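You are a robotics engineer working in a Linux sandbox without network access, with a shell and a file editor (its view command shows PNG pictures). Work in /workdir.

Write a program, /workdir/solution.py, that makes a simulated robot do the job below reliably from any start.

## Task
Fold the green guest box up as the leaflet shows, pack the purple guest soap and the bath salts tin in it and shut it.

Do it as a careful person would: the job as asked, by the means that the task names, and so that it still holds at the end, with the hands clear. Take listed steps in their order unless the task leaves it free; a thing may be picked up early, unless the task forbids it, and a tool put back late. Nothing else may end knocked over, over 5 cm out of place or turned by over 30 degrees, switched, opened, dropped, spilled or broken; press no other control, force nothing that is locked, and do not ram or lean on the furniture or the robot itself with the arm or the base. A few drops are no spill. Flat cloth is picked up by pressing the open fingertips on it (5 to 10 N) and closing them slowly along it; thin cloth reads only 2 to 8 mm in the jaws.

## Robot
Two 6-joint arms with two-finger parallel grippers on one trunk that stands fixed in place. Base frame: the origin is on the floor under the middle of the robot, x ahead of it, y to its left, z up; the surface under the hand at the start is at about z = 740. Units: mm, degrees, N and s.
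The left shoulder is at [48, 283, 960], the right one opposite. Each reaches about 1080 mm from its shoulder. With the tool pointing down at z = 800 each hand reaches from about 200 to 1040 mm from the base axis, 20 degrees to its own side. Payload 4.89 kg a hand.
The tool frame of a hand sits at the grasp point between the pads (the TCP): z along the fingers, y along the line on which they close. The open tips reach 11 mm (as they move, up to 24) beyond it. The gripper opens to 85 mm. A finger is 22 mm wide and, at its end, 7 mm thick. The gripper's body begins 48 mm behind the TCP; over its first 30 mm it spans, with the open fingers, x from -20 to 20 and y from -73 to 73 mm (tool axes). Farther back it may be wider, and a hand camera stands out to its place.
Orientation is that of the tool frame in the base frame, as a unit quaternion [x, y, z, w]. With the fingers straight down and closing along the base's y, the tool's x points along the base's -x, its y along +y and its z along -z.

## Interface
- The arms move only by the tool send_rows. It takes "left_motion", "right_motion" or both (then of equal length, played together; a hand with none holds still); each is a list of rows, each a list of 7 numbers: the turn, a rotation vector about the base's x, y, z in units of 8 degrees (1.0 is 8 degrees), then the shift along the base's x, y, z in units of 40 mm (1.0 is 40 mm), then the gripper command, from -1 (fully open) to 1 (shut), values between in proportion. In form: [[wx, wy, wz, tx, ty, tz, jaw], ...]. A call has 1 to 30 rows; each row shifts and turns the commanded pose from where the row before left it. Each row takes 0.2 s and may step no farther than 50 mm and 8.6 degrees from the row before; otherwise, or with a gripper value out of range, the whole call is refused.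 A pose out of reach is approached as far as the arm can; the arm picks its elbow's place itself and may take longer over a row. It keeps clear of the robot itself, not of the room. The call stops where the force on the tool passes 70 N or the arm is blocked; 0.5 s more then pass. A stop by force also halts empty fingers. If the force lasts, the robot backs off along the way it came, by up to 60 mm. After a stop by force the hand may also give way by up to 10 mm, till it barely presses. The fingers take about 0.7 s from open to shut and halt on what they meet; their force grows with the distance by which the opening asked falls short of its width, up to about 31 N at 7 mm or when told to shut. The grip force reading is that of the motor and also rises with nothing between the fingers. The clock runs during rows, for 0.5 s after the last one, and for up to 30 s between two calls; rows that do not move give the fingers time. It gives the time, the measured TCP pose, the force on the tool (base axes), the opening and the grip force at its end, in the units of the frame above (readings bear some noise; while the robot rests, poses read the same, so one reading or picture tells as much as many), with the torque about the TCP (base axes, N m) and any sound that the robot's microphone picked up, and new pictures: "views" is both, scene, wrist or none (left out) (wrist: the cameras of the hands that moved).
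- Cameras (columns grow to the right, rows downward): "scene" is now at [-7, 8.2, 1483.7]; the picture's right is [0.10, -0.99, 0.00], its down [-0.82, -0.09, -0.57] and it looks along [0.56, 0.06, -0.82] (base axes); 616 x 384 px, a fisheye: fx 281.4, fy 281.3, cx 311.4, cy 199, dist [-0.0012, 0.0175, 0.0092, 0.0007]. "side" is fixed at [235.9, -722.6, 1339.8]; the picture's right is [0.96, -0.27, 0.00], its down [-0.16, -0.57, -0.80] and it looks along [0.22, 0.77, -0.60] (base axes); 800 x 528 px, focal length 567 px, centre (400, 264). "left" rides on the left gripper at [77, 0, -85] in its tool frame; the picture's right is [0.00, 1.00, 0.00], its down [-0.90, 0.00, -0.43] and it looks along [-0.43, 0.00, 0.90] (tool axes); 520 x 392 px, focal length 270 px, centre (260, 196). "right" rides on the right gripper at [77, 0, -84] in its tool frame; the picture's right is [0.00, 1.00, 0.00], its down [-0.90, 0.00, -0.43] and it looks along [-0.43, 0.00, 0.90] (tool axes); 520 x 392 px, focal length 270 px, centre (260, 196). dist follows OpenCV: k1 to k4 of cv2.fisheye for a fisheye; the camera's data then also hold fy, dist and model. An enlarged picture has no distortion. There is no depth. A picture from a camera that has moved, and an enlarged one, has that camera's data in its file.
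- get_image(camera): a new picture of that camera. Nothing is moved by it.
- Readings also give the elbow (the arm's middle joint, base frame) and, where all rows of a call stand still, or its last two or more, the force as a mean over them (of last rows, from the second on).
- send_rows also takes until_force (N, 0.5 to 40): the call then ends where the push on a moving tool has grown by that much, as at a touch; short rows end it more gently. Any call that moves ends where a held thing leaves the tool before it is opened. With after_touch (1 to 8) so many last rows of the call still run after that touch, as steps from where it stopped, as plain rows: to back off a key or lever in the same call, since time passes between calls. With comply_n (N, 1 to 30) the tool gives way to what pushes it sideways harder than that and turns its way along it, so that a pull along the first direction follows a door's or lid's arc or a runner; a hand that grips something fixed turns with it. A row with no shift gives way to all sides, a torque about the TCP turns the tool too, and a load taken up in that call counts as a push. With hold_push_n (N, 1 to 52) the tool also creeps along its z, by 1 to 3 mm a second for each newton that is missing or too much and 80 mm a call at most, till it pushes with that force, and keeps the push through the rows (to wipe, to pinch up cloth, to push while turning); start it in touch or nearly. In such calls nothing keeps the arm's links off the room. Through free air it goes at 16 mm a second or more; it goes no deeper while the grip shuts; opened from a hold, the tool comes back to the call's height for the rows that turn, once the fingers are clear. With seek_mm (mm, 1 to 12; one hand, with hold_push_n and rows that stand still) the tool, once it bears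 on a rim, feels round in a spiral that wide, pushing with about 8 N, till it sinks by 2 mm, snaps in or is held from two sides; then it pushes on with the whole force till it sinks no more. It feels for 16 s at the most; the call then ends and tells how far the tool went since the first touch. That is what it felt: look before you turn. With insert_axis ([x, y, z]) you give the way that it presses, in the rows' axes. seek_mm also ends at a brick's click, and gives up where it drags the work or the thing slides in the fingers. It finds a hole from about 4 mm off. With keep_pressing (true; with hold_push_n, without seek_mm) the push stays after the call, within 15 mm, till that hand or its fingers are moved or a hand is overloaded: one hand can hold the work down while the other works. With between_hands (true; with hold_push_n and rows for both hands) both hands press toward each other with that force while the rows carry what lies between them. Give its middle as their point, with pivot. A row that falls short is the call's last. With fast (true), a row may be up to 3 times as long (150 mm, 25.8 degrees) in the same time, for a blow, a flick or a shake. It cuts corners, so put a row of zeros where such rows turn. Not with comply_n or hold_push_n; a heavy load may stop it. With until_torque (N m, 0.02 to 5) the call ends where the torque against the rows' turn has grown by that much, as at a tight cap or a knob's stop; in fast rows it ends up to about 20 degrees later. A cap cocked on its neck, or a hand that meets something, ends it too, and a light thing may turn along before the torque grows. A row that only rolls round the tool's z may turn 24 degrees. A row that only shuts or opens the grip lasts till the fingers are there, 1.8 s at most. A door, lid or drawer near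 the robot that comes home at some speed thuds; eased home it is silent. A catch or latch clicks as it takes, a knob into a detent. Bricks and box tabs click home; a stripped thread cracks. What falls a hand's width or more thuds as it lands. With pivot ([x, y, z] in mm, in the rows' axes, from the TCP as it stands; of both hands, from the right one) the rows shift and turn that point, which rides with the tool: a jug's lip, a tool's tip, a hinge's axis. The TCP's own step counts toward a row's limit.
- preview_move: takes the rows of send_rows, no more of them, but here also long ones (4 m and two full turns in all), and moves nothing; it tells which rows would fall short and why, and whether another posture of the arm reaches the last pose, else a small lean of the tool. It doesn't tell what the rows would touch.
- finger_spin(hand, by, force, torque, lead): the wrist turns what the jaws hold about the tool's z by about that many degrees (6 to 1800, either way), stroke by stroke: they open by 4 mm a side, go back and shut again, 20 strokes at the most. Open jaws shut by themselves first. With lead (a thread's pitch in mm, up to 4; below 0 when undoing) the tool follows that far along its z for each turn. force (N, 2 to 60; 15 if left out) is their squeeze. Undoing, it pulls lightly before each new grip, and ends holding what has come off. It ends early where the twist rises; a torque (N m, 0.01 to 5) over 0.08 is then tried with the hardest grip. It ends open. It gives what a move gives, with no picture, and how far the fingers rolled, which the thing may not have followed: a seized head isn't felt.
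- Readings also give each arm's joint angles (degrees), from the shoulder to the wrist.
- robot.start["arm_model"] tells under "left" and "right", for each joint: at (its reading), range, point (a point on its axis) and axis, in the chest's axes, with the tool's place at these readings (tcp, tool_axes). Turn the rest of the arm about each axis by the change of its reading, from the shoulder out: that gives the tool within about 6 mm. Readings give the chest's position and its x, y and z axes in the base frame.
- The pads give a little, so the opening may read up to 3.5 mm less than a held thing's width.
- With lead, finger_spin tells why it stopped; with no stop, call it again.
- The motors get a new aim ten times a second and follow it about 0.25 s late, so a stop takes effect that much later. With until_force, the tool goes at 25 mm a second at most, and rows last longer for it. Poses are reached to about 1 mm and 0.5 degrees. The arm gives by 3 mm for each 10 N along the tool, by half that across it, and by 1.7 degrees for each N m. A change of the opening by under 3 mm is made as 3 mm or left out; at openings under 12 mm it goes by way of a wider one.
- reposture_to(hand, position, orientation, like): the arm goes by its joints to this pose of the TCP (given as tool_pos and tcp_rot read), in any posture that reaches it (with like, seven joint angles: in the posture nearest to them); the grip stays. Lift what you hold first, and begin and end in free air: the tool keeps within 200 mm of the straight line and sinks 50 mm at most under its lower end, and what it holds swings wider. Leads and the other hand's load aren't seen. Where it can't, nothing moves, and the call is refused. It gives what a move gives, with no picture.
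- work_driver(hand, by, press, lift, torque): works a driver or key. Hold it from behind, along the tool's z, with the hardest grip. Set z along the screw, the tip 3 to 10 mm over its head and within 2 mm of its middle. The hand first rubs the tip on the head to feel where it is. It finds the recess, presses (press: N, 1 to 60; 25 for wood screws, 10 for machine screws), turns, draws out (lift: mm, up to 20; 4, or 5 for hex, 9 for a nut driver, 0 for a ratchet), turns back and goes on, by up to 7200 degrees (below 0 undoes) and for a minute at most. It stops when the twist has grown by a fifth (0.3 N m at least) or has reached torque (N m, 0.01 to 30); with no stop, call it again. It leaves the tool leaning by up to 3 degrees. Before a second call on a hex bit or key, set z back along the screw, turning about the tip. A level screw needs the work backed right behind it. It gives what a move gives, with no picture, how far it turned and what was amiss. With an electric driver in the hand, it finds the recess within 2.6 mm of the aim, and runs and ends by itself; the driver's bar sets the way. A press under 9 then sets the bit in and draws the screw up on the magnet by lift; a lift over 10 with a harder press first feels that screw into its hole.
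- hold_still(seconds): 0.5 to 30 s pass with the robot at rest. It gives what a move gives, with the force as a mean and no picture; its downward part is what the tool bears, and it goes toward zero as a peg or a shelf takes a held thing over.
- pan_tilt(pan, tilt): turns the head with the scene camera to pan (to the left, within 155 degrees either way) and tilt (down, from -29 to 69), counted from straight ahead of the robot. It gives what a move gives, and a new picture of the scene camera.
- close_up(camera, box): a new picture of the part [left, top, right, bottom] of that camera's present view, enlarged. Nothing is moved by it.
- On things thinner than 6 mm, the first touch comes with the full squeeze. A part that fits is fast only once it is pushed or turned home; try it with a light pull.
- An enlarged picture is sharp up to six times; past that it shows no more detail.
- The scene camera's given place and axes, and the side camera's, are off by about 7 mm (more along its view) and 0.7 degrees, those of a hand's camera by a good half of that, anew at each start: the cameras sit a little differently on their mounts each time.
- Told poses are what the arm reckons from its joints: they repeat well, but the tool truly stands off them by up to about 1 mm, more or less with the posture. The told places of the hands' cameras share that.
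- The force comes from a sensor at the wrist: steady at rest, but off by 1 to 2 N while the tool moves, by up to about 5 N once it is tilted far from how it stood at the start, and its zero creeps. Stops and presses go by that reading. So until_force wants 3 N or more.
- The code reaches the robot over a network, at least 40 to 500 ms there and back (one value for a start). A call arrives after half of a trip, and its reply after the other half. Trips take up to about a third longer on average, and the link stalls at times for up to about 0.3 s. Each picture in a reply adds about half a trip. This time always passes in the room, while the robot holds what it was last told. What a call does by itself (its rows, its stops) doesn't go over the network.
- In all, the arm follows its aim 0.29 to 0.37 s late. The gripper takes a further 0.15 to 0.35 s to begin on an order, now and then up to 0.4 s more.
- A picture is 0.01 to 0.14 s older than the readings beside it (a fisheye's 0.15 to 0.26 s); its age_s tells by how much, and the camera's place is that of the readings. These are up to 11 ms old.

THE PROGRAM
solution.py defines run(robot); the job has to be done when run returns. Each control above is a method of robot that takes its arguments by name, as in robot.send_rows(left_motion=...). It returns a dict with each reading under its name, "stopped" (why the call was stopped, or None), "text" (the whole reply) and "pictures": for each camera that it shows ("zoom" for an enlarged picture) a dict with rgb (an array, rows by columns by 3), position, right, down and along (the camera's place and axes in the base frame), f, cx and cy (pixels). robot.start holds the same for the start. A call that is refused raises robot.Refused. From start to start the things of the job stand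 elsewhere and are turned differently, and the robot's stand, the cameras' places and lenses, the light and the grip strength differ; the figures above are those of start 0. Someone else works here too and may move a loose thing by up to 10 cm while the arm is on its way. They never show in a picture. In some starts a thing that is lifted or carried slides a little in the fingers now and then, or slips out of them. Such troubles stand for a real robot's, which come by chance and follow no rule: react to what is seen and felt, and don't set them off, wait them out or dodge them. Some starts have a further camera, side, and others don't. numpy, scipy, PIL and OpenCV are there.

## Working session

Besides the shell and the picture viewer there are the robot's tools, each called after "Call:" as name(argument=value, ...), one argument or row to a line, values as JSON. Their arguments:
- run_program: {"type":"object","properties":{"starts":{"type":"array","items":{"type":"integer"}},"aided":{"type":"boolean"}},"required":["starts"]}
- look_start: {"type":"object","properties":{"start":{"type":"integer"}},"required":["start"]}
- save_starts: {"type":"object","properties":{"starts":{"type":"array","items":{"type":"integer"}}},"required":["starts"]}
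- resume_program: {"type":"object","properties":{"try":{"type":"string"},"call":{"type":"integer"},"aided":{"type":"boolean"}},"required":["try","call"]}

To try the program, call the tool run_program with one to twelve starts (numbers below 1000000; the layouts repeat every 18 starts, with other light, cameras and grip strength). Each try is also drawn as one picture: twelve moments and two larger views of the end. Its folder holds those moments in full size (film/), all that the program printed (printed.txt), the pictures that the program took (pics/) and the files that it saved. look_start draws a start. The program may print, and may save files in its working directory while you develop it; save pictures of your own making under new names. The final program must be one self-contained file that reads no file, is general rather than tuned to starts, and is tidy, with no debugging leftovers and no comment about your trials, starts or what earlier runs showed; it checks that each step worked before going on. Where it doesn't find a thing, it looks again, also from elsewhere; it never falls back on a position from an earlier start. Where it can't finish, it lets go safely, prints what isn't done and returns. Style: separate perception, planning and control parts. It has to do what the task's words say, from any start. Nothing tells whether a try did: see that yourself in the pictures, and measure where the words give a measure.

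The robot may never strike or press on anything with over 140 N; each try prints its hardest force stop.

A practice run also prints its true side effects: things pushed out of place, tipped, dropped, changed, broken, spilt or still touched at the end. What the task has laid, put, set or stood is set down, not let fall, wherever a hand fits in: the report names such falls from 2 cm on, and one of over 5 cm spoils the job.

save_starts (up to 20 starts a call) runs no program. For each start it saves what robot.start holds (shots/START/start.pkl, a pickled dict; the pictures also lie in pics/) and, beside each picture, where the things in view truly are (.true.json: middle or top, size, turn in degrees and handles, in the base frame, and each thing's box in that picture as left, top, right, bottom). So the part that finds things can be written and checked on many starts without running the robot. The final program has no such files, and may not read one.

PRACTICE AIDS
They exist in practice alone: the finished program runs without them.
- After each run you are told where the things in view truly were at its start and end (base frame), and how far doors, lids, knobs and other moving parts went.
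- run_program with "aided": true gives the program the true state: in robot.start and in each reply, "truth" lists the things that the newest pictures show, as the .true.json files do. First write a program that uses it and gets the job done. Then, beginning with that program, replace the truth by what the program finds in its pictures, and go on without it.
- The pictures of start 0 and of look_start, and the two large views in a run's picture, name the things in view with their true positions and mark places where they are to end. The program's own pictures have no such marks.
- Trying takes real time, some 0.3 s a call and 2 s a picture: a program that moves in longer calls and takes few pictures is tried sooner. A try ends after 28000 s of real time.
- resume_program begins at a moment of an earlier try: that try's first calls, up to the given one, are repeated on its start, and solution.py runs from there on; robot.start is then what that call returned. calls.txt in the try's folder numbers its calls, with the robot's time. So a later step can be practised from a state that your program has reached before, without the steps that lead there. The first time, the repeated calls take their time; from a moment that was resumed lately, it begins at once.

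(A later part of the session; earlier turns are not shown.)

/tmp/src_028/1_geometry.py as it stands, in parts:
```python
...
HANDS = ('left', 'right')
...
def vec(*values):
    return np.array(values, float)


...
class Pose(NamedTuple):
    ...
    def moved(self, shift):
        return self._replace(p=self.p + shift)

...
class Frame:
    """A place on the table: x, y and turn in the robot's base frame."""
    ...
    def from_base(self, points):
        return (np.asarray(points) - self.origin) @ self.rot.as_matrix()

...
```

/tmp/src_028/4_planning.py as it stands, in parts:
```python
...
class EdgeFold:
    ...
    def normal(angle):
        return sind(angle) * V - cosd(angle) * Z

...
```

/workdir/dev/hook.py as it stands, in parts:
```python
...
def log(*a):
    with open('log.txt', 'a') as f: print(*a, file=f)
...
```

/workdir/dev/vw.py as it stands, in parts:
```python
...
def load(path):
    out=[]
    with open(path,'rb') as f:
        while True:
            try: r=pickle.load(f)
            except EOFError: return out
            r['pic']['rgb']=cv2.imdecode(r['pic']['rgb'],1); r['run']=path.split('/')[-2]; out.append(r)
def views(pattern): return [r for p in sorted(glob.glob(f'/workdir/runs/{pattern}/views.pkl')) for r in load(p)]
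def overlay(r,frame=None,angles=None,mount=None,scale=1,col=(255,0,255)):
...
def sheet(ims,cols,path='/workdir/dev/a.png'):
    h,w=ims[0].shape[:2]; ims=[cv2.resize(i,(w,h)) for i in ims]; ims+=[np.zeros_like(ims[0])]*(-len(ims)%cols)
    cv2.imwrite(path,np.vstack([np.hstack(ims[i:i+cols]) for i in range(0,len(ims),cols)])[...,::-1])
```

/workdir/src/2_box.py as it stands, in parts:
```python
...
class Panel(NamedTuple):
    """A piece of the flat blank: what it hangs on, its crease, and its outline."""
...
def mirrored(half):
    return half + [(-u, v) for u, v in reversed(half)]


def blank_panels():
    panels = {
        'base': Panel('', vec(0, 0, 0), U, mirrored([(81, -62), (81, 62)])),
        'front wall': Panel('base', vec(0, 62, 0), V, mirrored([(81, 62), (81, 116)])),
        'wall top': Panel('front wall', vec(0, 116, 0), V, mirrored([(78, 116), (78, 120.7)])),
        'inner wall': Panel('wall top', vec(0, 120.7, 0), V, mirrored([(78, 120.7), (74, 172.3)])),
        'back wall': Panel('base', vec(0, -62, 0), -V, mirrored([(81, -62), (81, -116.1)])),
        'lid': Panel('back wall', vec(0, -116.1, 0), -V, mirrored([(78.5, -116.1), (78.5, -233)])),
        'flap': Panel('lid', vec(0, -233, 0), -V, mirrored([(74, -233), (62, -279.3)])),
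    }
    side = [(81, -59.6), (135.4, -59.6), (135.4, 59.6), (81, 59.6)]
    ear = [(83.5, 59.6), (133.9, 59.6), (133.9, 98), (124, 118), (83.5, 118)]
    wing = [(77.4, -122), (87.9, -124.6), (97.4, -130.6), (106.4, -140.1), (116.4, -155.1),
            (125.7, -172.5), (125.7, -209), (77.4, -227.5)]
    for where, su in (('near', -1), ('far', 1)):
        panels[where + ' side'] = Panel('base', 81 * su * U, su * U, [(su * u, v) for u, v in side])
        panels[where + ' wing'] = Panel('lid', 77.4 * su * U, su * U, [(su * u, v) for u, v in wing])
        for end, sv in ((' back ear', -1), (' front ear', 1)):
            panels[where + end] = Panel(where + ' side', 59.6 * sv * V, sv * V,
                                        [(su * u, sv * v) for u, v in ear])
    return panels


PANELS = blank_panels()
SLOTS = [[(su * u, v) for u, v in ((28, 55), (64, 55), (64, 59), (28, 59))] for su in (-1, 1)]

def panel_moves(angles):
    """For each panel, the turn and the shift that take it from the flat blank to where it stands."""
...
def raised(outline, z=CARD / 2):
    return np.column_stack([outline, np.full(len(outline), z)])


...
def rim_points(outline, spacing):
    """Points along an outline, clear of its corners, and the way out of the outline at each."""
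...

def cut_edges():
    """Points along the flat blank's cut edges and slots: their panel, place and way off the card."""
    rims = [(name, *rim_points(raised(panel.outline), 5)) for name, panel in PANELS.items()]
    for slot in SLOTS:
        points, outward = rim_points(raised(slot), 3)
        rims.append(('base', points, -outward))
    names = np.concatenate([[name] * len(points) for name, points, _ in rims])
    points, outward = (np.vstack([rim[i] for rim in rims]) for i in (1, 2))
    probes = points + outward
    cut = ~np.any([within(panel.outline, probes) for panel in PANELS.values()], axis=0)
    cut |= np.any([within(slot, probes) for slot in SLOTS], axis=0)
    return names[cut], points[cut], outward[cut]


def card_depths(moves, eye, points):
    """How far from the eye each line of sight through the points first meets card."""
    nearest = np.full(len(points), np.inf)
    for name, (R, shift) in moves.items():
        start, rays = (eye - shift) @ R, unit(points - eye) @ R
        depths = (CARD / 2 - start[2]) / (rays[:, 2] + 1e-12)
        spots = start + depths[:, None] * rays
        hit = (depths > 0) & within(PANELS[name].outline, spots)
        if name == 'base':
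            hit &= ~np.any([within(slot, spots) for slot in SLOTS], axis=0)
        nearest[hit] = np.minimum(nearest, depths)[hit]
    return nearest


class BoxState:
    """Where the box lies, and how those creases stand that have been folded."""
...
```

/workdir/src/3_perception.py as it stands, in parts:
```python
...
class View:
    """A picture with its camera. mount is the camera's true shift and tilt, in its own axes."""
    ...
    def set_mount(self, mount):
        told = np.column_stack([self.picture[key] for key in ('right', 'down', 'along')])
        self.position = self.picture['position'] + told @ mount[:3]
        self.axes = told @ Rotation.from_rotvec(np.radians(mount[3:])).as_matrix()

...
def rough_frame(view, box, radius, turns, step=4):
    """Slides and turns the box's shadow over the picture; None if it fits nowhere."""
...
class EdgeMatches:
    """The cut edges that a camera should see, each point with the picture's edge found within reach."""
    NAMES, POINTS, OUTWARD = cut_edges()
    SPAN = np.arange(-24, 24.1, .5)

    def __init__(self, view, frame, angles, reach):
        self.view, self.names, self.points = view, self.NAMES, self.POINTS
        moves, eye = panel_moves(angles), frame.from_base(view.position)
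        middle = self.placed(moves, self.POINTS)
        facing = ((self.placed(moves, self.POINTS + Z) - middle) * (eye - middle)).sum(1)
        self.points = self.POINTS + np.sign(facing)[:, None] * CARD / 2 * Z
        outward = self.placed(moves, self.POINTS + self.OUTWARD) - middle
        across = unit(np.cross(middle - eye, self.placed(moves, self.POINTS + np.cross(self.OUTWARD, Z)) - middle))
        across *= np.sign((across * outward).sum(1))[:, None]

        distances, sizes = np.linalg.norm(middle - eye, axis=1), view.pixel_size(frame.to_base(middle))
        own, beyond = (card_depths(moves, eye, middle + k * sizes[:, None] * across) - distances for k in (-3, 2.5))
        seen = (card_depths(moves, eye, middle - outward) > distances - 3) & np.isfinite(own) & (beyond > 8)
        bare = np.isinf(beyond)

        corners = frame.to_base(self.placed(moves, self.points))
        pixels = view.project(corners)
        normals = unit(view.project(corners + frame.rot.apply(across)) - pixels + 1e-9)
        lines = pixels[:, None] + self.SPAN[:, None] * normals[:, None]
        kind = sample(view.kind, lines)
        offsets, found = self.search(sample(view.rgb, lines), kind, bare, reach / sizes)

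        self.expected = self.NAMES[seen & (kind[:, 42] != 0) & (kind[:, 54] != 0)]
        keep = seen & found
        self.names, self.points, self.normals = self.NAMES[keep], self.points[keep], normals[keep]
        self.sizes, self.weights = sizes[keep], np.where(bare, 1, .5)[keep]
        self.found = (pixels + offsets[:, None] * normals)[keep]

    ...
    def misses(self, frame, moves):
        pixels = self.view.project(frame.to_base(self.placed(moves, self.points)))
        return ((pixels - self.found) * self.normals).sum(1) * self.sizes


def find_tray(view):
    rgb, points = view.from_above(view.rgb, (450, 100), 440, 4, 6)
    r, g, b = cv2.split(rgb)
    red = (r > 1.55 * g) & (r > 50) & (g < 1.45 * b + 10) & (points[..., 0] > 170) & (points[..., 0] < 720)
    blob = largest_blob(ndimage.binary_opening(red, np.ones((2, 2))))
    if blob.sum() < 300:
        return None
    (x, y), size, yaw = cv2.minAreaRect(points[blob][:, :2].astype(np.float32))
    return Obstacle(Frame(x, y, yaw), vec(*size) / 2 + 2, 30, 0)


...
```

View /workdir/dev/a.png

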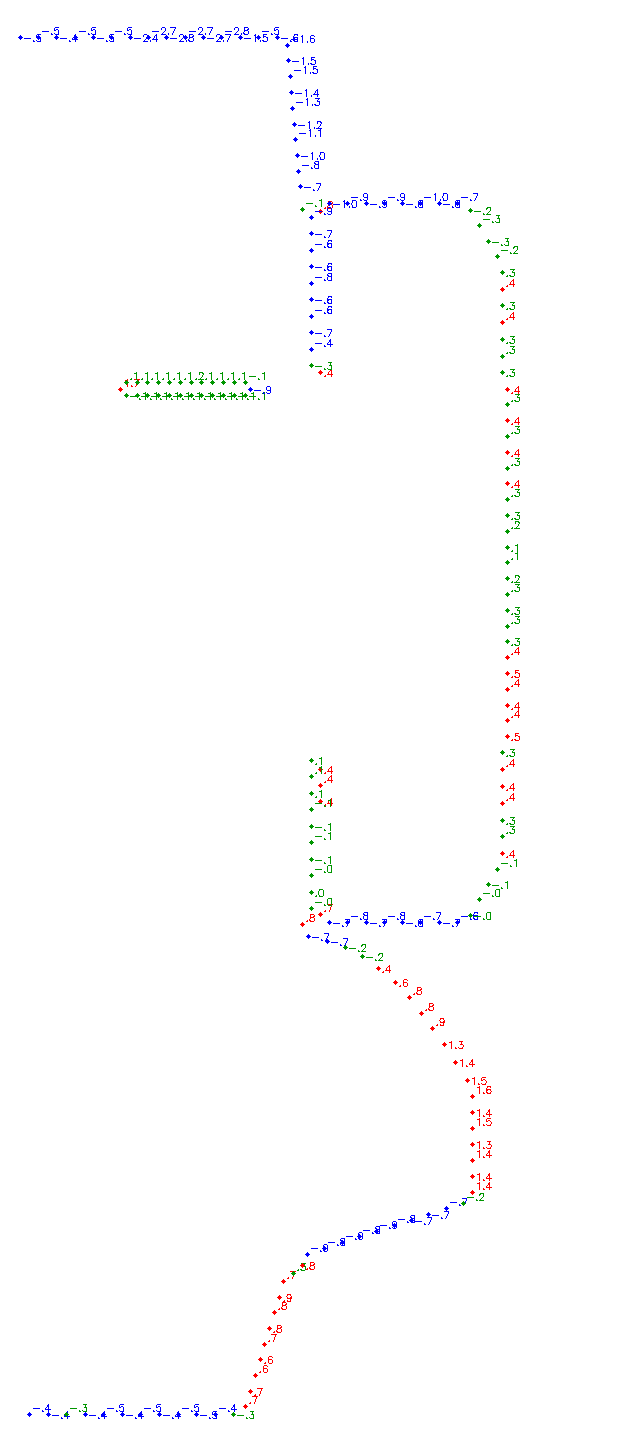

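```bash
cd /workdir; python3 - <<'EOF'
p='/workdir/src/2_box.py'; s=open(p).read()
s=s.replace("mirrored([(81, 62), (81, 116)])","mirrored([(81.7, 62), (81.7, 116)])")
s=s.replace("mirrored([(78, 116), (78, 120.7)])","mirrored([(78.6, 116), (78.6, 120.7)])")
s=s.replace("mirrored([(78, 120.7), (74, 172.3)])","mirrored([(78.6, 120.7), (75.6, 172.8)])")
s=s.replace("mirrored([(74, -233), (62, -279.3)])","mirrored([(73.1, -233), (61.2, -279.7)])")
s=s.replace("mirrored([(78.5, -116.1), (78.5, -233)])","mirrored([(77.6, -116.1), (77.6, -233)])")
s=s.replace("(135.4, -59.6), (135.4, 59.6)","(135.1, -59.6), (135.1, 59.6)")
s=s.replace("ear = [(83.5, 59.6), (133.9, 59.6), (133.9, 98), (124, 118), (83.5, 118)]","ear = [(83.9, 59.6), (133.6, 59.6), (133.6, 99), (123.7, 118.9), (83.9, 118.9)]\n    tab = [(30, 172.8), (61, 172.8), (61, 175), (30, 175)]")
s=s.replace("""[(77.4, -122), (87.9, -124.6), (97.4, -130.6), (106.4, -140.1), (116.4, -155.1),
            (125.7, -172.5), (125.7, -209), (77.4, -227.5)]""","""[(77.4, -121.2), (87.9, -124.2), (97.3, -130.8), (105.9, -140.5), (115.7, -155.5),
            (124.3, -173), (124.3, -210.3), (77.4, -228.5)]""")
s=s.replace("        for end, sv in ((' back ear'","        panels[where + ' tab'] = Panel('inner wall', 172.8 * V, V, [(su * u, v) for u, v in tab])\n        for end, sv in ((' back ear'")
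s=s.replace("((28, 55), (64, 55), (64, 59), (28, 59))","((27, 55), (63.5, 55), (63.5, 59), (27, 59))")
open(p,'w').write(s)
EOF
cat > dev/baplot.py <<'EOF'
import pickle,numpy as np,cv2
acc,_=pickle.load(open('/workdir/dev/ba.pkl','rb'))
im=np.full((1450,620,3),255,np.uint8)
for i,((nm,u,v),e) in enumerate(sorted(acc.items())):
    if len(e)<8: continue
    m=np.median(e); p=(int(20+u*3.6),int(20+(178-v)*3.05))
    c=(0,0,255) if m>.25 else (255,0,0) if m<-.25 else (0,150,0)
    cv2.circle(im,p,2,c,-1); cv2.putText(im,f'{m:.1f}'.replace('0.','.'),(p[0]+3,p[1]+(4 if i%2 else -3)),0,.33,c,1)
cv2.imwrite('/workdir/dev/a.png',im)
EOF
python3 dev/ba.py '028_*'; python3 dev/baplot.py
```

```text
('028_start0', 'right') 14 [-1.53, 3.28, -6.01, 0.28, 0.35, -0.29, -0.16, -1.34, 0.0] cal [0.82, 2.52, -4.8, 0.14, 0.06, -0.21] mad 0.32
('028_start0', 'left') 9 [-0.28, 4.1, 3.39, -0.36, -0.28, 0.34, 0.32, 0.8, 0.0] cal [0.5, 3.4, 3.55, -0.45, -0.53, 0.34] mad 0.34
('028_start13', 'right') 8 [-2.13, 0.16, -3.93, -0.29, -0.11, 0.04, 0.91, -1.64, 0.0] cal [-1.63, 0.1, -4.15, -0.26, -0.12, 0.09] mad 0.32
('028_start13', 'left') 14 [-2.64, 3.82, -1.78, 0.32, -0.32, 0.03, -0.72, 0.16, 0.0] cal [-2.37, 2.03, -1.61, 0.02, -0.45, -0.02] mad 0.25
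('028_start2', 'right') 14 [2.51, 0.79, -0.14, 0.05, 0.21, -0.14, 0.7, -0.51, 0.0] cal [4.5, 0.25, 0.51, -0.05, -0.04, -0.16] mad 0.33
('028_start2', 'left') 14 [-0.1, -0.34, -4.65, -0.05, -0.11, 0.05, 0.35, 1.08, 0.0] cal [0.72, -2.16, -4.13, -0.34, -0.23, -0.1] mad 0.27
('028_start4', 'right') 10 [-7.52, -1.15, -6.15, -0.06, -0.1, -0.24, 0.92, -1.28, 0.0] cal [-5.68, -2.17, -6.45, -0.16, -0.36, -0.01] mad 0.37
('028_start4', 'left') 8 [5.36, -3.71, -1.53, -0.0, 0.36, 0.14, -1.21, 0.57, 0.0] cal [5.91, -7.2, -1.66, -0.52, 0.15, 0.08] mad 0.26
('028_start6', 'right') 11 [-3.72, 1.12, -6.45, -0.08, 0.09, 0.04, -0.54, -0.77, 0.0] cal [-1.99, 0.74, -5.4, -0.19, -0.14, 0.16] mad 0.31
('028_start6', 'left') 14 [0.63, 0.57, 1.28, 0.51, -0.54, 0.1, 0.04, -0.24, 0.0] cal [-0.03, -2.64, 1.29, 0.02, -0.54, -0.04] mad 0.25
('028_start9', 'right') 14 [-3.54, 5.61, -3.28, -0.04, -0.28, -0.01, -1.1, 1.38, 0.0] cal [-2.15, 4.96, -2.52, -0.18, -0.48, 0.09] mad 0.32
('028_start9', 'left') 9 [-0.74, -1.61, 1.19, 0.07, 0.07, 0.34, 0.2, 1.16, 0.0] cal [0.36, -3.37, 1.79, -0.19, -0.13, 0.17] mad 0.30
```

View /workdir/dev/a.png

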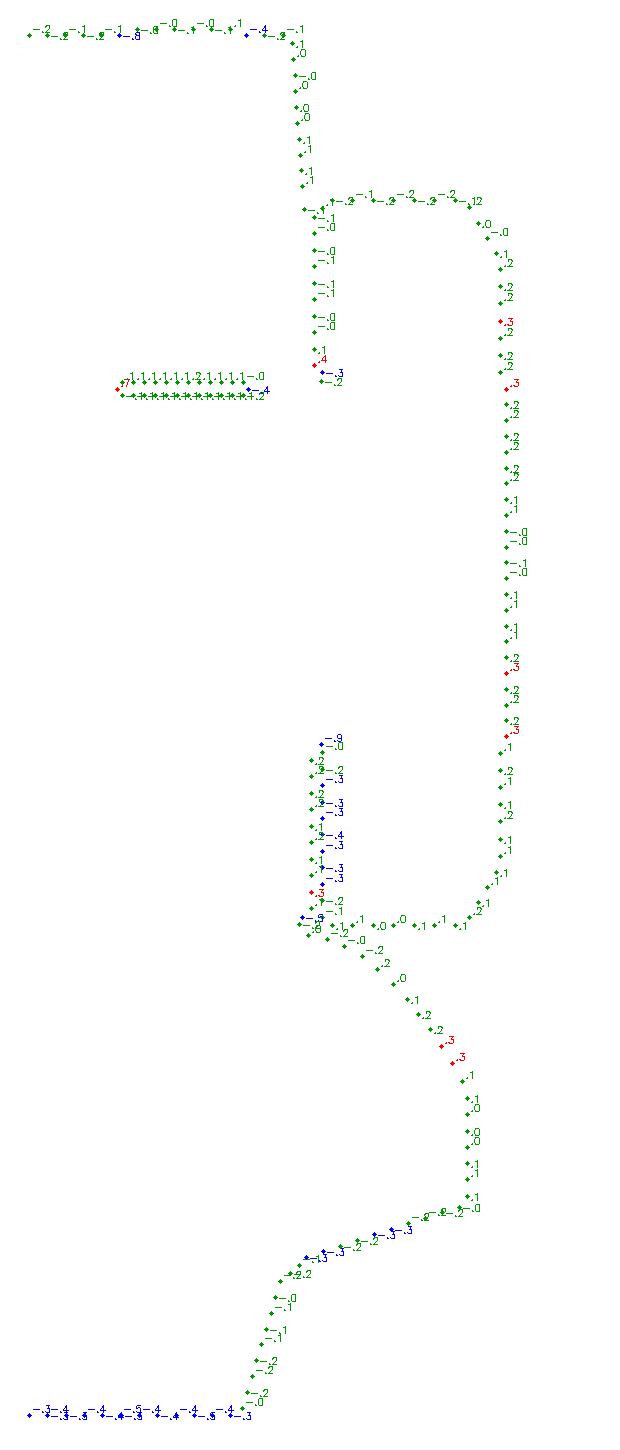

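```bash
cd /workdir; python3 - <<'EOF'
p='/workdir/src/2_box.py'; s=open(p).read()
s=s.replace("(61.2, -279.7)","(61.2, -280)").replace("(135.1, -59.6), (135.1, 59.6)","(135, -59.6), (135, 59.6)").replace("(133.6, 59.6), (133.6, 99), (123.7, 118.9), (83.9, 118.9)","(133.4, 59.6), (133.4, 99), (123.7, 119), (83.9, 119)").replace("((27, 55), (63.5, 55), (63.5, 59), (27, 59))","((26.3, 55), (63.2, 55), (63.2, 59), (26.3, 59))")
open(p,'w').write(s)
p='/workdir/src/3_perception.py'; s=open(p).read()
b=s.index('def find_tray')
new='''class Sighting(NamedTuple):
    """The box as fitted to pictures; settled tells that the edges alone fix its place."""
    frame: Frame
    angles: dict
    mount: np.ndarray
    settled: bool


LOOSE, HELD = vec(12, 12, 5), vec(1.5, 1.5, .7)


def fit_box(views, start, angles, leeway=LOOSE, calibrate=False):
    """Fits the box's place and folded creases, or the camera's mount too; None if the edges disagree."""
    count = 3 + len(angles)
    centre = np.r_[start.place, list(angles.values()), [0] * 6 * calibrate]
    spread = np.r_[leeway, [3] * len(angles), ([3.5] * 3 + [.35] * 3) * calibrate]

    def unpack(values):
        for view in views * calibrate:
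            view.set_mount(values[count:])
        return Frame(*values[:3]), dict(zip(angles, values[3:count]))

    def residuals(values):
        frame, folds = unpack(values)
        moves = panel_moves(folds)
        return np.concatenate([m.misses(frame, moves) * m.weights for m in matches] + [(values - centre) / spread])

    values = centre
    for reach in (14, 8, 4, 2.5) if leeway is LOOSE else (6, 4, 2.5):
        matches = [EdgeMatches(view, *unpack(values), reach) for view in views]
        result = optimize.least_squares(residuals, values, loss='cauchy', f_scale=reach / 3, x_scale=spread, xtol=1e-5)
        values = result.x
    frame, folds = unpack(values)
    for match in matches:
        if np.count_nonzero(np.abs(match.misses(frame, panel_moves(folds))) < 1.3) < max(15, .6 * len(match.expected)):
            return None
    doubt = np.linalg.pinv(result.jac.T @ result.jac)[:3, :3] * np.outer(*[vec(1, 1, np.radians(100))] * 2)
    return Sighting(frame, folds, values[count:], np.linalg.eigvalsh(doubt)[-1] < .8)


def locate_box(view, box, held):
    """The box in one picture of a hand's camera, or None. One that is not held may have been moved."""
    seen = held and fit_box([view], box.frame, box.angles, HELD)
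    if seen:
        return seen
    seen = fit_box([view], box.frame, box.angles)
    if not seen:
        rough = rough_frame(view, box, 132, range(-32, 33, 4))
        seen = rough and fit_box([view], rough, box.angles)
    return seen if seen and seen.settled else None


def crease_angle(view, box, name):
    """The angle of a crease at which most of its panel's edges show in the picture; None if few do."""
    best, found = 5, None
    for angle in range(0, 121, 3):
        angles = {**box.angles, name: angle}
        match = EdgeMatches(view, box.frame, angles, 2)
        close = np.exp(-(match.misses(box.frame, panel_moves(angles)) / 1.5) ** 2)
        score = 1.5 * close[match.names == name].sum() - .5 * np.count_nonzero(match.expected == name)
        if score > best:
            best, found = score, angle
    return found


'''
s=s[:b]+new+s[b:]
open(p,'w').write(s)
EOF
cat > dev/tl.py <<'EOF'
exec(open('/workdir/dev/vw.py').read())
rng=np.random.default_rng(0)
for run in sorted(glob.glob('/workdir/runs/'+sys.argv[1])):
    R=[r for r in load(run+'/views.pkl') if r['cam']!='scene' and r['true'] is not None]; cal={}
    for h in HANDS:
        recs=[r for r in R if r['cam']==h][:3]; s=fit_box([View(r['pic']) for r in recs],Frame(*recs[0]['true']+[4,-4,1]),{},calibrate=True)
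        cal[h]=s.mount,s.frame.place-recs[0]['true']; print(run[-11:],h,np.round(s.mount,2).tolist(),cal[h][1])
    out=[]; last=None
    for r in R[6:]:
        key=(r['step'],r['cam'],tuple(np.round(np.array(r['pic']['position'])/30)),str(r['angles']))
        if key==last or r['n']>205: continue
        last=key
        m,off=cal[r['cam']]; v=View(r['pic'],m); T=Frame(*r['true']+off*[1,1,0])
        box=BoxState(Frame(*T.place+rng.normal(0,1,3)*[1,1,.4])); box.angles={k:a+rng.normal(0,2) for k,a in r['true_angles'].items() if abs(a)>3}
        line=f"#{r['n']} {r['cam'][0]} {r['step'][5:]:22}"
        for held in (True,False):
            if not held: box.frame=Frame(*T.place+rng.normal(0,1,3)*[4,4,2])
            t0=time.time(); s=locate_box(v,box,held)
            line+=(' FAIL' if not s else f" {np.r_[T.from_base(s.frame.origin)[:2],s.frame.place[2]-T.place[2]]}{'' if s.settled else '?'} da{max([abs(a-r['true_angles'][k]) for k,a in s.angles.items()],default=0):.0f}")+f' {time.time()-t0:.1f}s|'
        print(line)
EOF
python3 dev/tl.py '028_start[06]'
```

```text
/028_start0 left [-2.17, 3.54, 3.57, -0.42, -0.05, 0.44] [ 0.2  0.7 -0.1]
/028_start0 right [-1.08, 1.81, -5.91, 0.08, 0.28, -0.22] [-0.1 -1.5 -0.1]
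#18 l edge near side         [-0.4  0.3  0.2] da0 0.1s| [-0.4  0.3  0.2] da0 0.1s|
#22 r edge near side         [-0.9  0.5 -0.1] da0 0.1s| [-0.9  0.5 -0.1] da0 0.1s|
#29 r edge near side         [-1.3  0.1 -0.1] da0 0.1s| [-1.3  0.1 -0. ] da0 0.1s|
#34 r edge far side          [-0.6  0.2 -0. ] da1 0.1s| [-0.6  0.2 -0. ] da1 0.1s|
#41 r edge far side          [-0.3  0.  -0.1] da2 0.1s| [-0.3  0.1 -0.1] da2 0.1s|
#43 r ear near back ear      [-0.5 -0.6 -0. ] da1 0.1s| [-0.6 -0.6 -0. ] da1 0.1s|
#45 r ear near back ear      [ 0.  -0.3 -0.1] da1 0.1s| [-0.  -0.3 -0.1] da1 0.2s|
#47 r ear far back ear       [ 0.1 -0.8 -0.1] da0 0.1s| [ 0.1 -0.8 -0.1] da1 0.2s|
#49 r ear far back ear       [-0.2 -0.1 -0.1] da1 0.1s| [-0.2 -0.1 -0.1] da1 0.2s|
#53 r ear near front ear     [-0.4 -1.4 -0. ] da2 0.2s| [-0.5 -1.5 -0.1] da1 0.3s|
#57 l ear near front ear     [-0.8  0.1 -0.1] da3 0.1s| [-0.9  0.1 -0. ] da3 0.2s|
#59 l ear near front ear     [-0.8  0.7  0. ] da1 0.1s| [-0.9  0.7  0. ] da2 0.2s|
#61 l ear far front ear      [-0.3  0.7  0.1] da3 0.2s| [-0.3  0.8  0.1] da7 0.2s|
#63 l ear far front ear      [-1.2  0.2  0. ] da3 0.2s| [-1.2  0.2 -0. ] da19 0.2s|
#65 l edge inner wall        [-1.   1.  -0.1] da2 0.1s| [-0.9  1.  -0. ] da2 0.2s|
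#71 l edge inner wall        [-0.6  0.4  0.1]? da2 0.1s| FAIL 0.2s|
#76 r front_wall             [-0.1 -0.7 -0.2] da2 0.2s| [-0.1 -0.7 -0.2] da2 0.2s|
#84 r front_wall             [ 0.1 -0.6  0. ] da1 0.2s| [ 0.1 -0.6  0.1] da1 0.2s|
#91 r front_wall             [-0.2 -0.4 -0.2] da1 0.2s| [-0.2 -0.4 -0.2] da1 0.2s|
#106 r front_wall             [-0.6 -0.9 -0. ] da2 0.2s| [-0.5 -0.9 -0. ] da2 0.2s|
#113 r front_wall             [-0.4 -0.5  0. ] da2 0.2s| [-0.4 -0.5  0. ] da2 0.2s|
/028_start6 left [-0.19, -0.83, 1.05, 0.29, -0.43, 0.13] [-0.1 -0.4  0. ]
/028_start6 right [-3.72, -0.08, -6.61, -0.27, 0.04, 0.15] [-0.5 -0.8 -0.2]
#18 l edge near side         [-0.1  0.5  0.1] da0 0.1s| [-0.1  0.6  0. ] da0 0.1s|
#23 l edge near side         [ 0.3  0.8 -0. ] da0 0.1s| [ 0.3  0.7 -0. ] da0 0.1s|
#25 l edge near side         [ 0.1  0.7 -0. ] da0 0.1s| [ 0.1  0.7 -0. ] da0 0.1s|
#30 l edge near side         [ 0.2  0.5 -0.1] da0 0.1s| [ 0.2  0.5 -0.1] da0 0.1s|
#39 l edge near side         [ 0.1 -0.   0. ] da0 0.1s| [ 0.1 -0.   0. ] da0 0.1s|
#43 r edge near side         [-0.1 -0.4 -0.1] da0 0.1s| [-0.1 -0.4 -0.1] da0 0.1s|
#50 r edge near side         [-0.4  0.  -0.2] da0 0.1s| [-0.4 -0.  -0.2] da0 0.1s|
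#54 l edge far side          [-0.2  0.9 -0. ] da0 0.1s| [-0.2  0.9 -0. ] da0 0.1s|
#75 l edge far side          [ 1.1 -0.1  0. ] da2 0.1s| [ 1.1 -0.1  0. ] da2 0.1s|
#79 r edge far side          [-0.4 -0.1 -0.1] da3 0.1s| [-0.4 -0.1 -0.1] da3 0.1s|
#85 r edge far side          [-0.2  0.3 -0. ] da2 0.1s| [-0.2  0.3 -0. ] da2 0.1s|
#89 l ear near back ear      [-0.2  0.5  0. ] da0 0.1s| [-0.2  0.5  0. ] da0 0.1s|
#117 l ear near back ear      [0.4 0.1 0.1] da1 0.1s| [0.3 0.1 0.1] da1 0.1s|
#121 r ear near back ear      [ 0.3 -0.6 -0.1] da2 0.1s| [ 0.4 -0.7 -0.1] da1 0.1s|
#123 r ear near back ear      [ 0.4 -0.1 -0.2] da1 0.1s| [ 0.4 -0.1 -0.2] da1 0.2s|
#127 l ear far back ear       [ 0.4  0.6 -0. ] da1 0.1s| [ 0.4  0.6 -0. ] da1 0.2s|
#132 l ear far back ear       [ 0.2  0.4 -0. ] da0 0.1s| [ 0.2  0.4 -0. ] da0 0.2s|
#134 l ear far back ear       [ 0.   0.1 -0. ] da1 0.1s| [-0.   0.1 -0. ] da1 0.2s|
#138 r ear far back ear       [ 0.5 -0.5 -0. ] da1 0.1s| [ 0.5 -0.5 -0. ] da1 0.2s|
#141 r ear far back ear       [ 0.3  0.3 -0.1] da1 0.1s| [ 0.3  0.3 -0.2] da6 0.2s|
#145 r ear near front ear     [-0.2 -0.8  0. ] da1 0.1s| [-0.2 -0.9  0. ] da1 0.2s|
#149 l ear near front ear     [-0.6  0.7  0.1] da3 0.1s| [-0.6  0.7  0.1] da3 0.2s|
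#151 l ear near front ear     [-0.   0.3 -0.1] da1 0.1s| [-0.   0.3 -0.1] da1 0.2s|
#153 l ear far front ear      [ 0.1  0.8 -0.2] da3 0.2s| [ 0.1  0.8 -0.2] da3 0.2s|
#155 l ear far front ear      [ 0.1  0.6 -0.1] da4 0.2s| [ 0.1  0.6 -0.1] da4 0.4s|
#157 l edge inner wall        [-0.2  0.9 -0.1] da4 0.1s| [-0.2  0.9 -0.1] da4 0.2s|
#164 l edge inner wall        [-0.   1.5 -0.1]? da3 0.2s| FAIL 0.3s|
#169 r front_wall             [ 0.3 -0.6 -0.1] da1 0.2s| [ 0.3 -0.6 -0.1] da1 0.3s|
#185 l front_wall             [-0.7 -0.4 -0. ]? da3 0.2s| FAIL 0.4s|
#187 l edge near wing         [ 0.4 -0.1 -0.1] da3 0.2s| [ 0.5 -0.1 -0.1] da3 0.3s|
#192 l edge near wing         [ 0.8 -1.  -0. ] da3 0.2s| [ 0.9 -1.1 -0. ] da5 0.3s|
#194 l edge near wing         [ 1.1 -0.8 -0.1] da5 0.2s| [ 1.2 -0.8 -0.2] da4 0.3s|
#199 l edge near wing         [ 0.5 -0.1 -0.2] da5 0.2s| [ 0.6 -0.2 -0.2] da5 0.3s|
#201 l edge near wing         [ 0.2 -0.3 -0. ] da2 0.2s| [ 0.2 -0.3 -0. ] da2 0.3s|
#205 r edge near wing         [ 0.7 -0.9 -0.3] da3 0.2s| [ 0.7 -0.9 -0.3] da3 0.3s|
```

```bash
cd /workdir; cat > dev/tc.py <<'EOF'
exec(open('/workdir/dev/vw.py').read())
import re
rng=np.random.default_rng(0)
for run in sorted(glob.glob('/workdir/runs/'+sys.argv[1])):
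    R=[r for r in load(run+'/views.pkl') if r['cam']!='scene' and r['true'] is not None]; cal={}
    for h in HANDS:
        recs=[r for r in R if r['cam']==h][:3]; s=fit_box([View(r['pic']) for r in recs],Frame(*recs[0]['true']+[4,-4,1]),{},calibrate=True)
        cal[h]=s.mount,s.frame.place-recs[0]['true']
    byn={r['n']:r for r in R}; out=[]
    for n,name in re.findall(r'#(\d+) RANGE ([a-z ]+) [\(\d]',open(run+'/log.txt').read())[:9]:
        r=byn[int(n)]; m,off=cal[r['cam']]; v=View(r['pic'],m)
        box=BoxState(Frame(*r['true']+off*[1,1,0]+rng.normal(0,1,3)*[.6,.6,.2])); box.angles={k:a+rng.normal(0,1.5) for k,a in r['true_angles'].items() if abs(a)>3}
        out.append(f"{''.join(w[0] for w in name.split())}:{crease_angle(v,box,name)}/{r['true_angles'][name]:.0f}")
    print(run[-11:],*out)
EOF
time python3 dev/tc.py '028_*'
```

```text
/028_start0 ns:72/73 fs:75/73 nbe:81/83 fbe:84/86 nfe:84/83 ffe:84/84 iw:27/26
028_start13 ns:72/73 fs:75/73 nbe:None/-0 nbe:0/-0 nbe:None/-0
/028_start2 ns:None/73 fs:75/73 nbe:84/84 fbe:81/83 nfe:84/83 ffe:84/84 iw:27/26 fw:None/90
/028_start4 ns:None/73 fs:72/73 nbe:0/-0 nbe:None/0 nbe:None/0
/028_start6 ns:None/73 fs:72/73 nbe:81/84 fbe:87/88 nfe:81/83 ffe:81/83 iw:27/25 fw:None/90
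/028_start9 ns:None/73 fs:75/73 nbe:84/85 fbe:84/84 nfe:None/84 ffe:84/83 iw:30/26
real	0m34.968s
user	0m34.496s
sys	0m0.253s
```

```bash
cd /workdir; python3 - <<'EOF'
p='/workdir/src/2_box.py'; s=open(p).read()
a=s.index('def cut_edges'); b=s.index('def card_depths')
s=s[:a]+'''def edge_points():
    """Points along the flat panels' outlines and the slots: their panel, place and way off the panel."""
    rims = [(name, *rim_points(raised(panel.outline), 5)) for name, panel in PANELS.items()]
    for slot in SLOTS:
        points, outward = rim_points(raised(slot), 3)
        rims.append(('base', points, -outward))
    return (np.concatenate([[name] * len(points) for name, points, _ in rims]),
            np.vstack([rim[1] for rim in rims]), np.vstack([rim[2] for rim in rims]))


def hangs_on(name, crease):
    return name == crease or name != 'base' and hangs_on(PANELS[name].parent, crease)


'''+s[b:]
open(p,'w').write(s)
p='/workdir/src/3_perception.py'; s=open(p).read()
s=s.replace("cut_edges()","edge_points()").replace('"""The cut edges that','"""The box\'s edges that')
s=s.replace("""        seen = (card_depths(moves, eye, middle - outward) > distances - 3) & np.isfinite(own) & (beyond > 8)
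""","""        inside = middle - 2 * outward
        seen = card_depths(moves, eye, inside) > np.linalg.norm(inside - eye, axis=1) - .3
        seen &= np.isfinite(own) & (beyond > 8)
""")
s=s.replace("""    best, found = 5, None
""","""    panels = [panel for panel in PANELS if hangs_on(panel, name)]
    best, found = 4, None
""")
s=s.replace("close[match.names == name].sum() - .5 * np.count_nonzero(match.expected == name)","close[np.isin(match.names, panels)].sum() - .5 * np.isin(match.expected, panels).sum()")
open(p,'w').write(s)
EOF
python3 dev/tc.py '028_*' & python3 dev/tl.py '028_start[29]' | awk '{print}' | cut -c1-100; wait
```

```text
/028_start2 left [-0.55, -0.65, -4.34, -0.12, 0.02, -0.02] [0.8 1.2 0.1]
/028_start2 right [3.03, 0.0, -0.48, -0.08, 0.15, -0.15] [ 0.8 -0.3 -0. ]
#18 l edge near side         [-0.2 -0.2  0.1] da0 0.1s| [-0.2 -0.2  0.1] da0 0.2s|
#23 l edge near side         [-0.3 -0.3  0.2] da0 0.1s| [-0.3 -0.3  0.2] da0 0.2s|
#25 l edge near side         [-0.7 -0.9  0.2] da0 0.1s| [-0.7 -0.9  0.2] da0 0.2s|
#29 r edge near side         [-0.4  0.3  0.1] da0 0.1s| [-0.4  0.3  0.1] da0 0.2s|
#35 r edge near side         [0.2 0.4 0. ] da1 0.2s| [0.2 0.4 0. ] da1 0.2s|
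#40 r edge far side          [-0.7 -0.   0.1] da0 0.1s| [-0.7 -0.   0.1] da0 0.2s|
#47 r edge far side          [-0.6 -0.   0. ] da3 0.2s| [-0.6 -0.  -0. ] da3 0.2s|
#49 r ear near back ear      [-0.6 -0.7 -0.1] da2 0.1s| [-0.6 -0.8 -0.1] da2 0.2s|
#51 r ear near back ear      [-0.3 -0.2  0.1] da1 0.2s| [-0.3 -0.2  0.1] da1 0.2s|
#53 r ear far back ear       [-0.3 -0.6  0.1] da1 0.2s| [-0.3 -0.6  0. ] da1 0.2s|
#55 r ear far back ear       [-0.8  0.   0.1] da1 0.2s| [-0.8  0.   0.1] da1 0.2s|
#59 r ear near front ear     [-0.2 -0.7  0. ] da1 0.2s| [-0.2 -0.7  0. ] da1 0.2s|
#63 l ear near front ear     [-0.1  0.1  0.1] da3 0.2s| [-0.1  0.1  0.1] da3 0.2s|
#65 l ear near front ear     [ 0.2 -0.1  0.2] da3 0.2s| [ 0.2 -0.1  0.2] da3 0.3s|
#67 l ear far front ear      [-0.  -0.5  0.1] da3 0.2s| [-0.  -0.5  0.1] da3 0.3s|
#69 l ear far front ear      [-0.2 -0.8  0.1] da2 0.2s| [-0.2 -0.8  0.1] da2 0.3s|
#71 l edge inner wall        [-0.3  0.2  0.1] da2 0.2s| [-0.3  0.2  0.1] da2 0.3s|
#77 l edge inner wall        [-0.1  0.6  0. ]? da2 0.3s| FAIL 0.4s|
#82 r front_wall             [-0.5 -0.3  0.2] da3 0.3s| [-0.5 -0.3  0.2] da3 0.4s|
#97 l front_wall             [-1.   0.6  0.1] da3 0.3s| [-1.   0.6  0.1] da3 1.1s|
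#99 l edge near wing         [ 0.3 -0.9 -0. ] da6 0.3s| [ 0.5 -0.3 -0. ] da4 0.4s|
#104 l edge near wing         [-0.1 -0.8  0. ] da2 0.3s| [-0.2 -0.8  0. ] da2 0.4s|
#106 l edge near wing         [-0.7 -0.9  0.1] da3 0.3s| [-0.8 -0.9  0.2] da3 0.4s|
#110 r edge near wing         [ 0.1 -0.6 -0.1] da6 0.2s| [ 0.1 -0.6 -0.1] da23 0.6s|
#115 r edge near wing         [ 0.6 -0.1 -0.1] da43 0.4s| [ 0.8 -0.2 -0.1] da28 0.5s|
#120 r edge near wing         [ 0.7 -0.3 -0.1] da6 0.3s| [ 0.7 -0.3 -0.1] da36 0.5s|
#125 r edge near wing         [ 1.3 -0.1 -0.1] da50 0.3s| [ 1.4 -0.1 -0.1] da50 0.4s|
#130 r edge near wing         [ 1.3 -0.1 -0.1] da7 0.2s| [ 1.4 -0.1 -0.2] da38 0.3s|
#135 r edge near wing         [ 1.2 -0.  -0.2] da56 0.2s| [ 1.3 -0.  -0.2] da44 0.3s|
#145 l edge near wing         [ 0.4 -0.9 -0.2] da6 0.2s| [ 0.4 -0.9 -0.2] da6 0.3s|
#152 l edge near wing         [-0.6 -1.1 -0.1] da3 0.2s| [-0.6 -1.1 -0.1] da3 0.2s|
#156 r edge near wing         [ 1.9 -0.  -0.3] da3 0.2s| [ 1.9 -0.  -0.4] da56 0.4s|
#166 r edge near wing         [ 1.4 -0.  -0.3] da59 0.3s| [ 1.4  0.  -0.3] da59 0.4s|
#171 r edge near wing         [ 1.8  0.1 -0.2] da52 0.3s| [ 1.8  0.1 -0.2] da53 0.4s|
#181 r edge near wing         [ 2.   0.1 -0.3] da77 0.3s| [ 1.9  0.1 -0.2] da80 0.5s|
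#191 l edge near wing         [-0.5 -1.2  0.1] da4 0.2s| [-0.5 -1.2  0.1] da4 0.4s|
#195 r edge near wing         [ 2.7  0.2 -0.3] da68 0.4s| [ 2.7  0.2 -0.3] da48 0.6s|
#200 r edge near wing         [ 3.   0.2 -0.4] da66 0.4s| [ 3.   0.2 -0.4] da66 0.4s|
#205 r edge near wing         [ 2.8  0.6 -0.4] da70 0.3s| [ 2.8  0.6 -0.4] da53 0.4s|
/028_start9 left [0.1, -1.74, 1.41, 0.06, -0.03, 0.32] [ 0.3  1.4 -0.1]
/028_start9 right [-3.69, 4.48, -3.7, -0.19, -0.29, 0.05] [-1.2  1.4 -0.2]
#18 l edge near side         [-0.1 -0.6 -0. ] da0 0.1s| [-0.1 -0.6 -0. ] da0 0.2s|
#22 r edge near side         [-0.4  0.1 -0.1] da0 0.1s| [-0.4  0.1 -0.1] da0 0.2s|
#29 r edge near side         [-0.3 -0.5 -0.1] da0 0.1s| [-0.3 -0.5 -0.1] da0 0.1s|
#34 r edge far side          [-0.2 -0.2 -0.1] da1 0.1s| [-0.3 -0.2 -0.1] da1 0.2s|
#42 r edge far side          [-0.4  0.1 -0. ] da1 0.1s| [-0.4  0.1 -0. ] da1 0.2s|
#44 r ear near back ear      [-0.1 -0.6  0. ] da1 0.1s| [-0.  -0.6 -0. ] da1 0.2s|
#46 r ear near back ear      [ 0.2 -0.4  0. ] da1 0.2s| [ 0.2 -0.4  0. ] da1 0.2s|
#48 r ear far back ear       [ 0.7 -0.4 -0.1] da1 0.2s| [ 0.7 -0.4 -0.1] da1 0.2s|
#50 r ear far back ear       [ 0.2 -0.1 -0. ] da1 0.2s| [ 0.2 -0.  -0. ] da1 0.2s|
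#54 r ear near front ear     [ 0.  -1.2 -0.1] da1 0.2s| [ 0.1 -1.2 -0.1] da1 0.2s|
#58 l ear near front ear     [0.1 0.2 0. ] da2 0.2s| [0.1 0.2 0. ] da2 0.2s|
#60 l ear near front ear     [ 0.4 -0.1  0.1] da2 0.2s| [ 0.4 -0.1  0.1] da2 0.3s|
#62 l ear far front ear      [ 0.1 -0.2  0.1] da3 0.2s| [ 0.1 -0.2  0.1] da3 0.3s|
#64 l ear far front ear      [ 0.6 -0.2  0.1] da3 0.2s| [ 0.6 -0.2  0.1] da3 0.4s|
#68 r edge inner wall        [ 0.4  0.1 -0.1] da1 0.2s| [ 0.4  0.1 -0.1] da1 0.2s|
#73 r edge inner wall        [ 0.4  0.  -0. ] da2 0.1s| [ 0.4  0.  -0. ] da2 0.2s|
#75 r edge inner wall        [ 0.5 -1.4  0. ] da1 0.1s| [ 0.5 -1.4  0. ] da1 0.2s|
#79 l edge inner wall        [ 0.5 -0.2 -0. ] da2 0.1s| [ 0.4 -0.2 -0.1] da2 0.2s|
#86 l edge inner wall        [0.4 0.1 0. ] da3 0.2s| [0.4 0.5 0. ] da3 0.3s|
#91 r front_wall             [ 0.3 -0.2  0.1] da2 0.2s| [ 0.3 -0.2  0.1] da2 0.2s|
#108 r front_wall             [-0.  -0.9 -0.1] da1 0.2s| [ 0.1 -0.9 -0. ] da1 0.2s|
#115 r front_wall             [ 0.4 -0.1 -0.1] da2 0.2s| [ 0.4 -0.1 -0.1] da2 0.2s|
#132 r front_wall             [-0.1 -1.3  0. ] da1 0.2s| [-0.1 -1.4  0. ] da1 0.2s|
#139 r front_wall             [ 0.2 -0.5  0.1] da3 0.2s| [ 0.2 -0.5  0.1] da3 0.2s|
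/028_start0 ns:72/73 fs:75/73 nbe:81/83 fbe:84/86 nfe:84/83 ffe:84/84 iw:27/26
028_start13 ns:72/73 fs:75/73 nbe:0/-0 nbe:0/-0 nbe:None/-0
/028_start2 ns:None/73 fs:75/73 nbe:84/84 fbe:81/83 nfe:84/83 ffe:84/84 iw:27/26 fw:90/90
/028_start4 ns:None/73 fs:72/73 nbe:0/-0 nbe:None/0 nbe:None/0
/028_start6 ns:None/73 fs:72/73 nbe:81/84 fbe:87/88 nfe:81/83 ffe:81/83 iw:27/25 fw:90/90
/028_start9 ns:None/73 fs:75/73 nbe:84/85 fbe:84/84 nfe:84/84 ffe:84/83 iw:27/26
```

```bash
cd /workdir; python3 - <<'EOF'
p='/workdir/src/3_perception.py'; s=open(p).read()
s=s.replace("""        return np.concatenate([m.misses(frame, moves) * m.weights for m in matches] + [(values - centre) / spread])
""","""        misses = np.concatenate([m.misses(frame, moves) * m.weights for m in matches]) / (reach / 3)
        return np.r_[np.sign(misses) * np.sqrt(np.log1p(misses ** 2)) * reach / 3, (values - centre) / spread]
""")
s=s.replace("values, loss='cauchy', f_scale=reach / 3, x_scale=spread, xtol=1e-5)","values, x_scale=spread, ftol=1e-4)")
open(p,'w').write(s)
EOF
cat >> dev/vw.py <<'EOF'
def matches_img(r,frame,angles,mount,scale=2,reach=2.5):
    v=View(r['pic'],mount); m=EdgeMatches(v,frame,angles,reach); im=overlay(r,scale=scale,col=None)
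    e=m.misses(frame,panel_moves(angles))
    for p,ee,w in zip(m.found,e,m.weights): cv2.circle(im,tuple(np.round((p+.5)*scale-.5).astype(int)),2,(255,0,0) if abs(ee)>1.3 else (0,255,255) if w==1 else (255,255,0),-1)
    cv2.putText(im,f'{len(e)}/{len(m.expected)}',(4,34),0,.5,(255,255,0),1)
    return im
EOF
python3 - <<'EOF'
exec(open('/workdir/dev/vw.py').read())
ims=[]
for run,n in(('028_start2',35),('028_start6',50),('028_start2',110),('028_start2',200)):
    R=views(run); r=[r for r in R if r['n']==n][0]
    recs=[q for q in R if q['cam']==r['cam']][:3]; s=fit_box([View(q['pic']) for q in recs],Frame(*recs[0]['true']+[4,-4,1]),{},calibrate=True)
    F=Frame(*r['true']+(s.frame.place-recs[0]['true'])*[1,1,0])
    ims.append(matches_img(r,F,r['true_angles'],s.mount,1.5))
sheet(ims,2)
EOF
```

```text
(no output)
```

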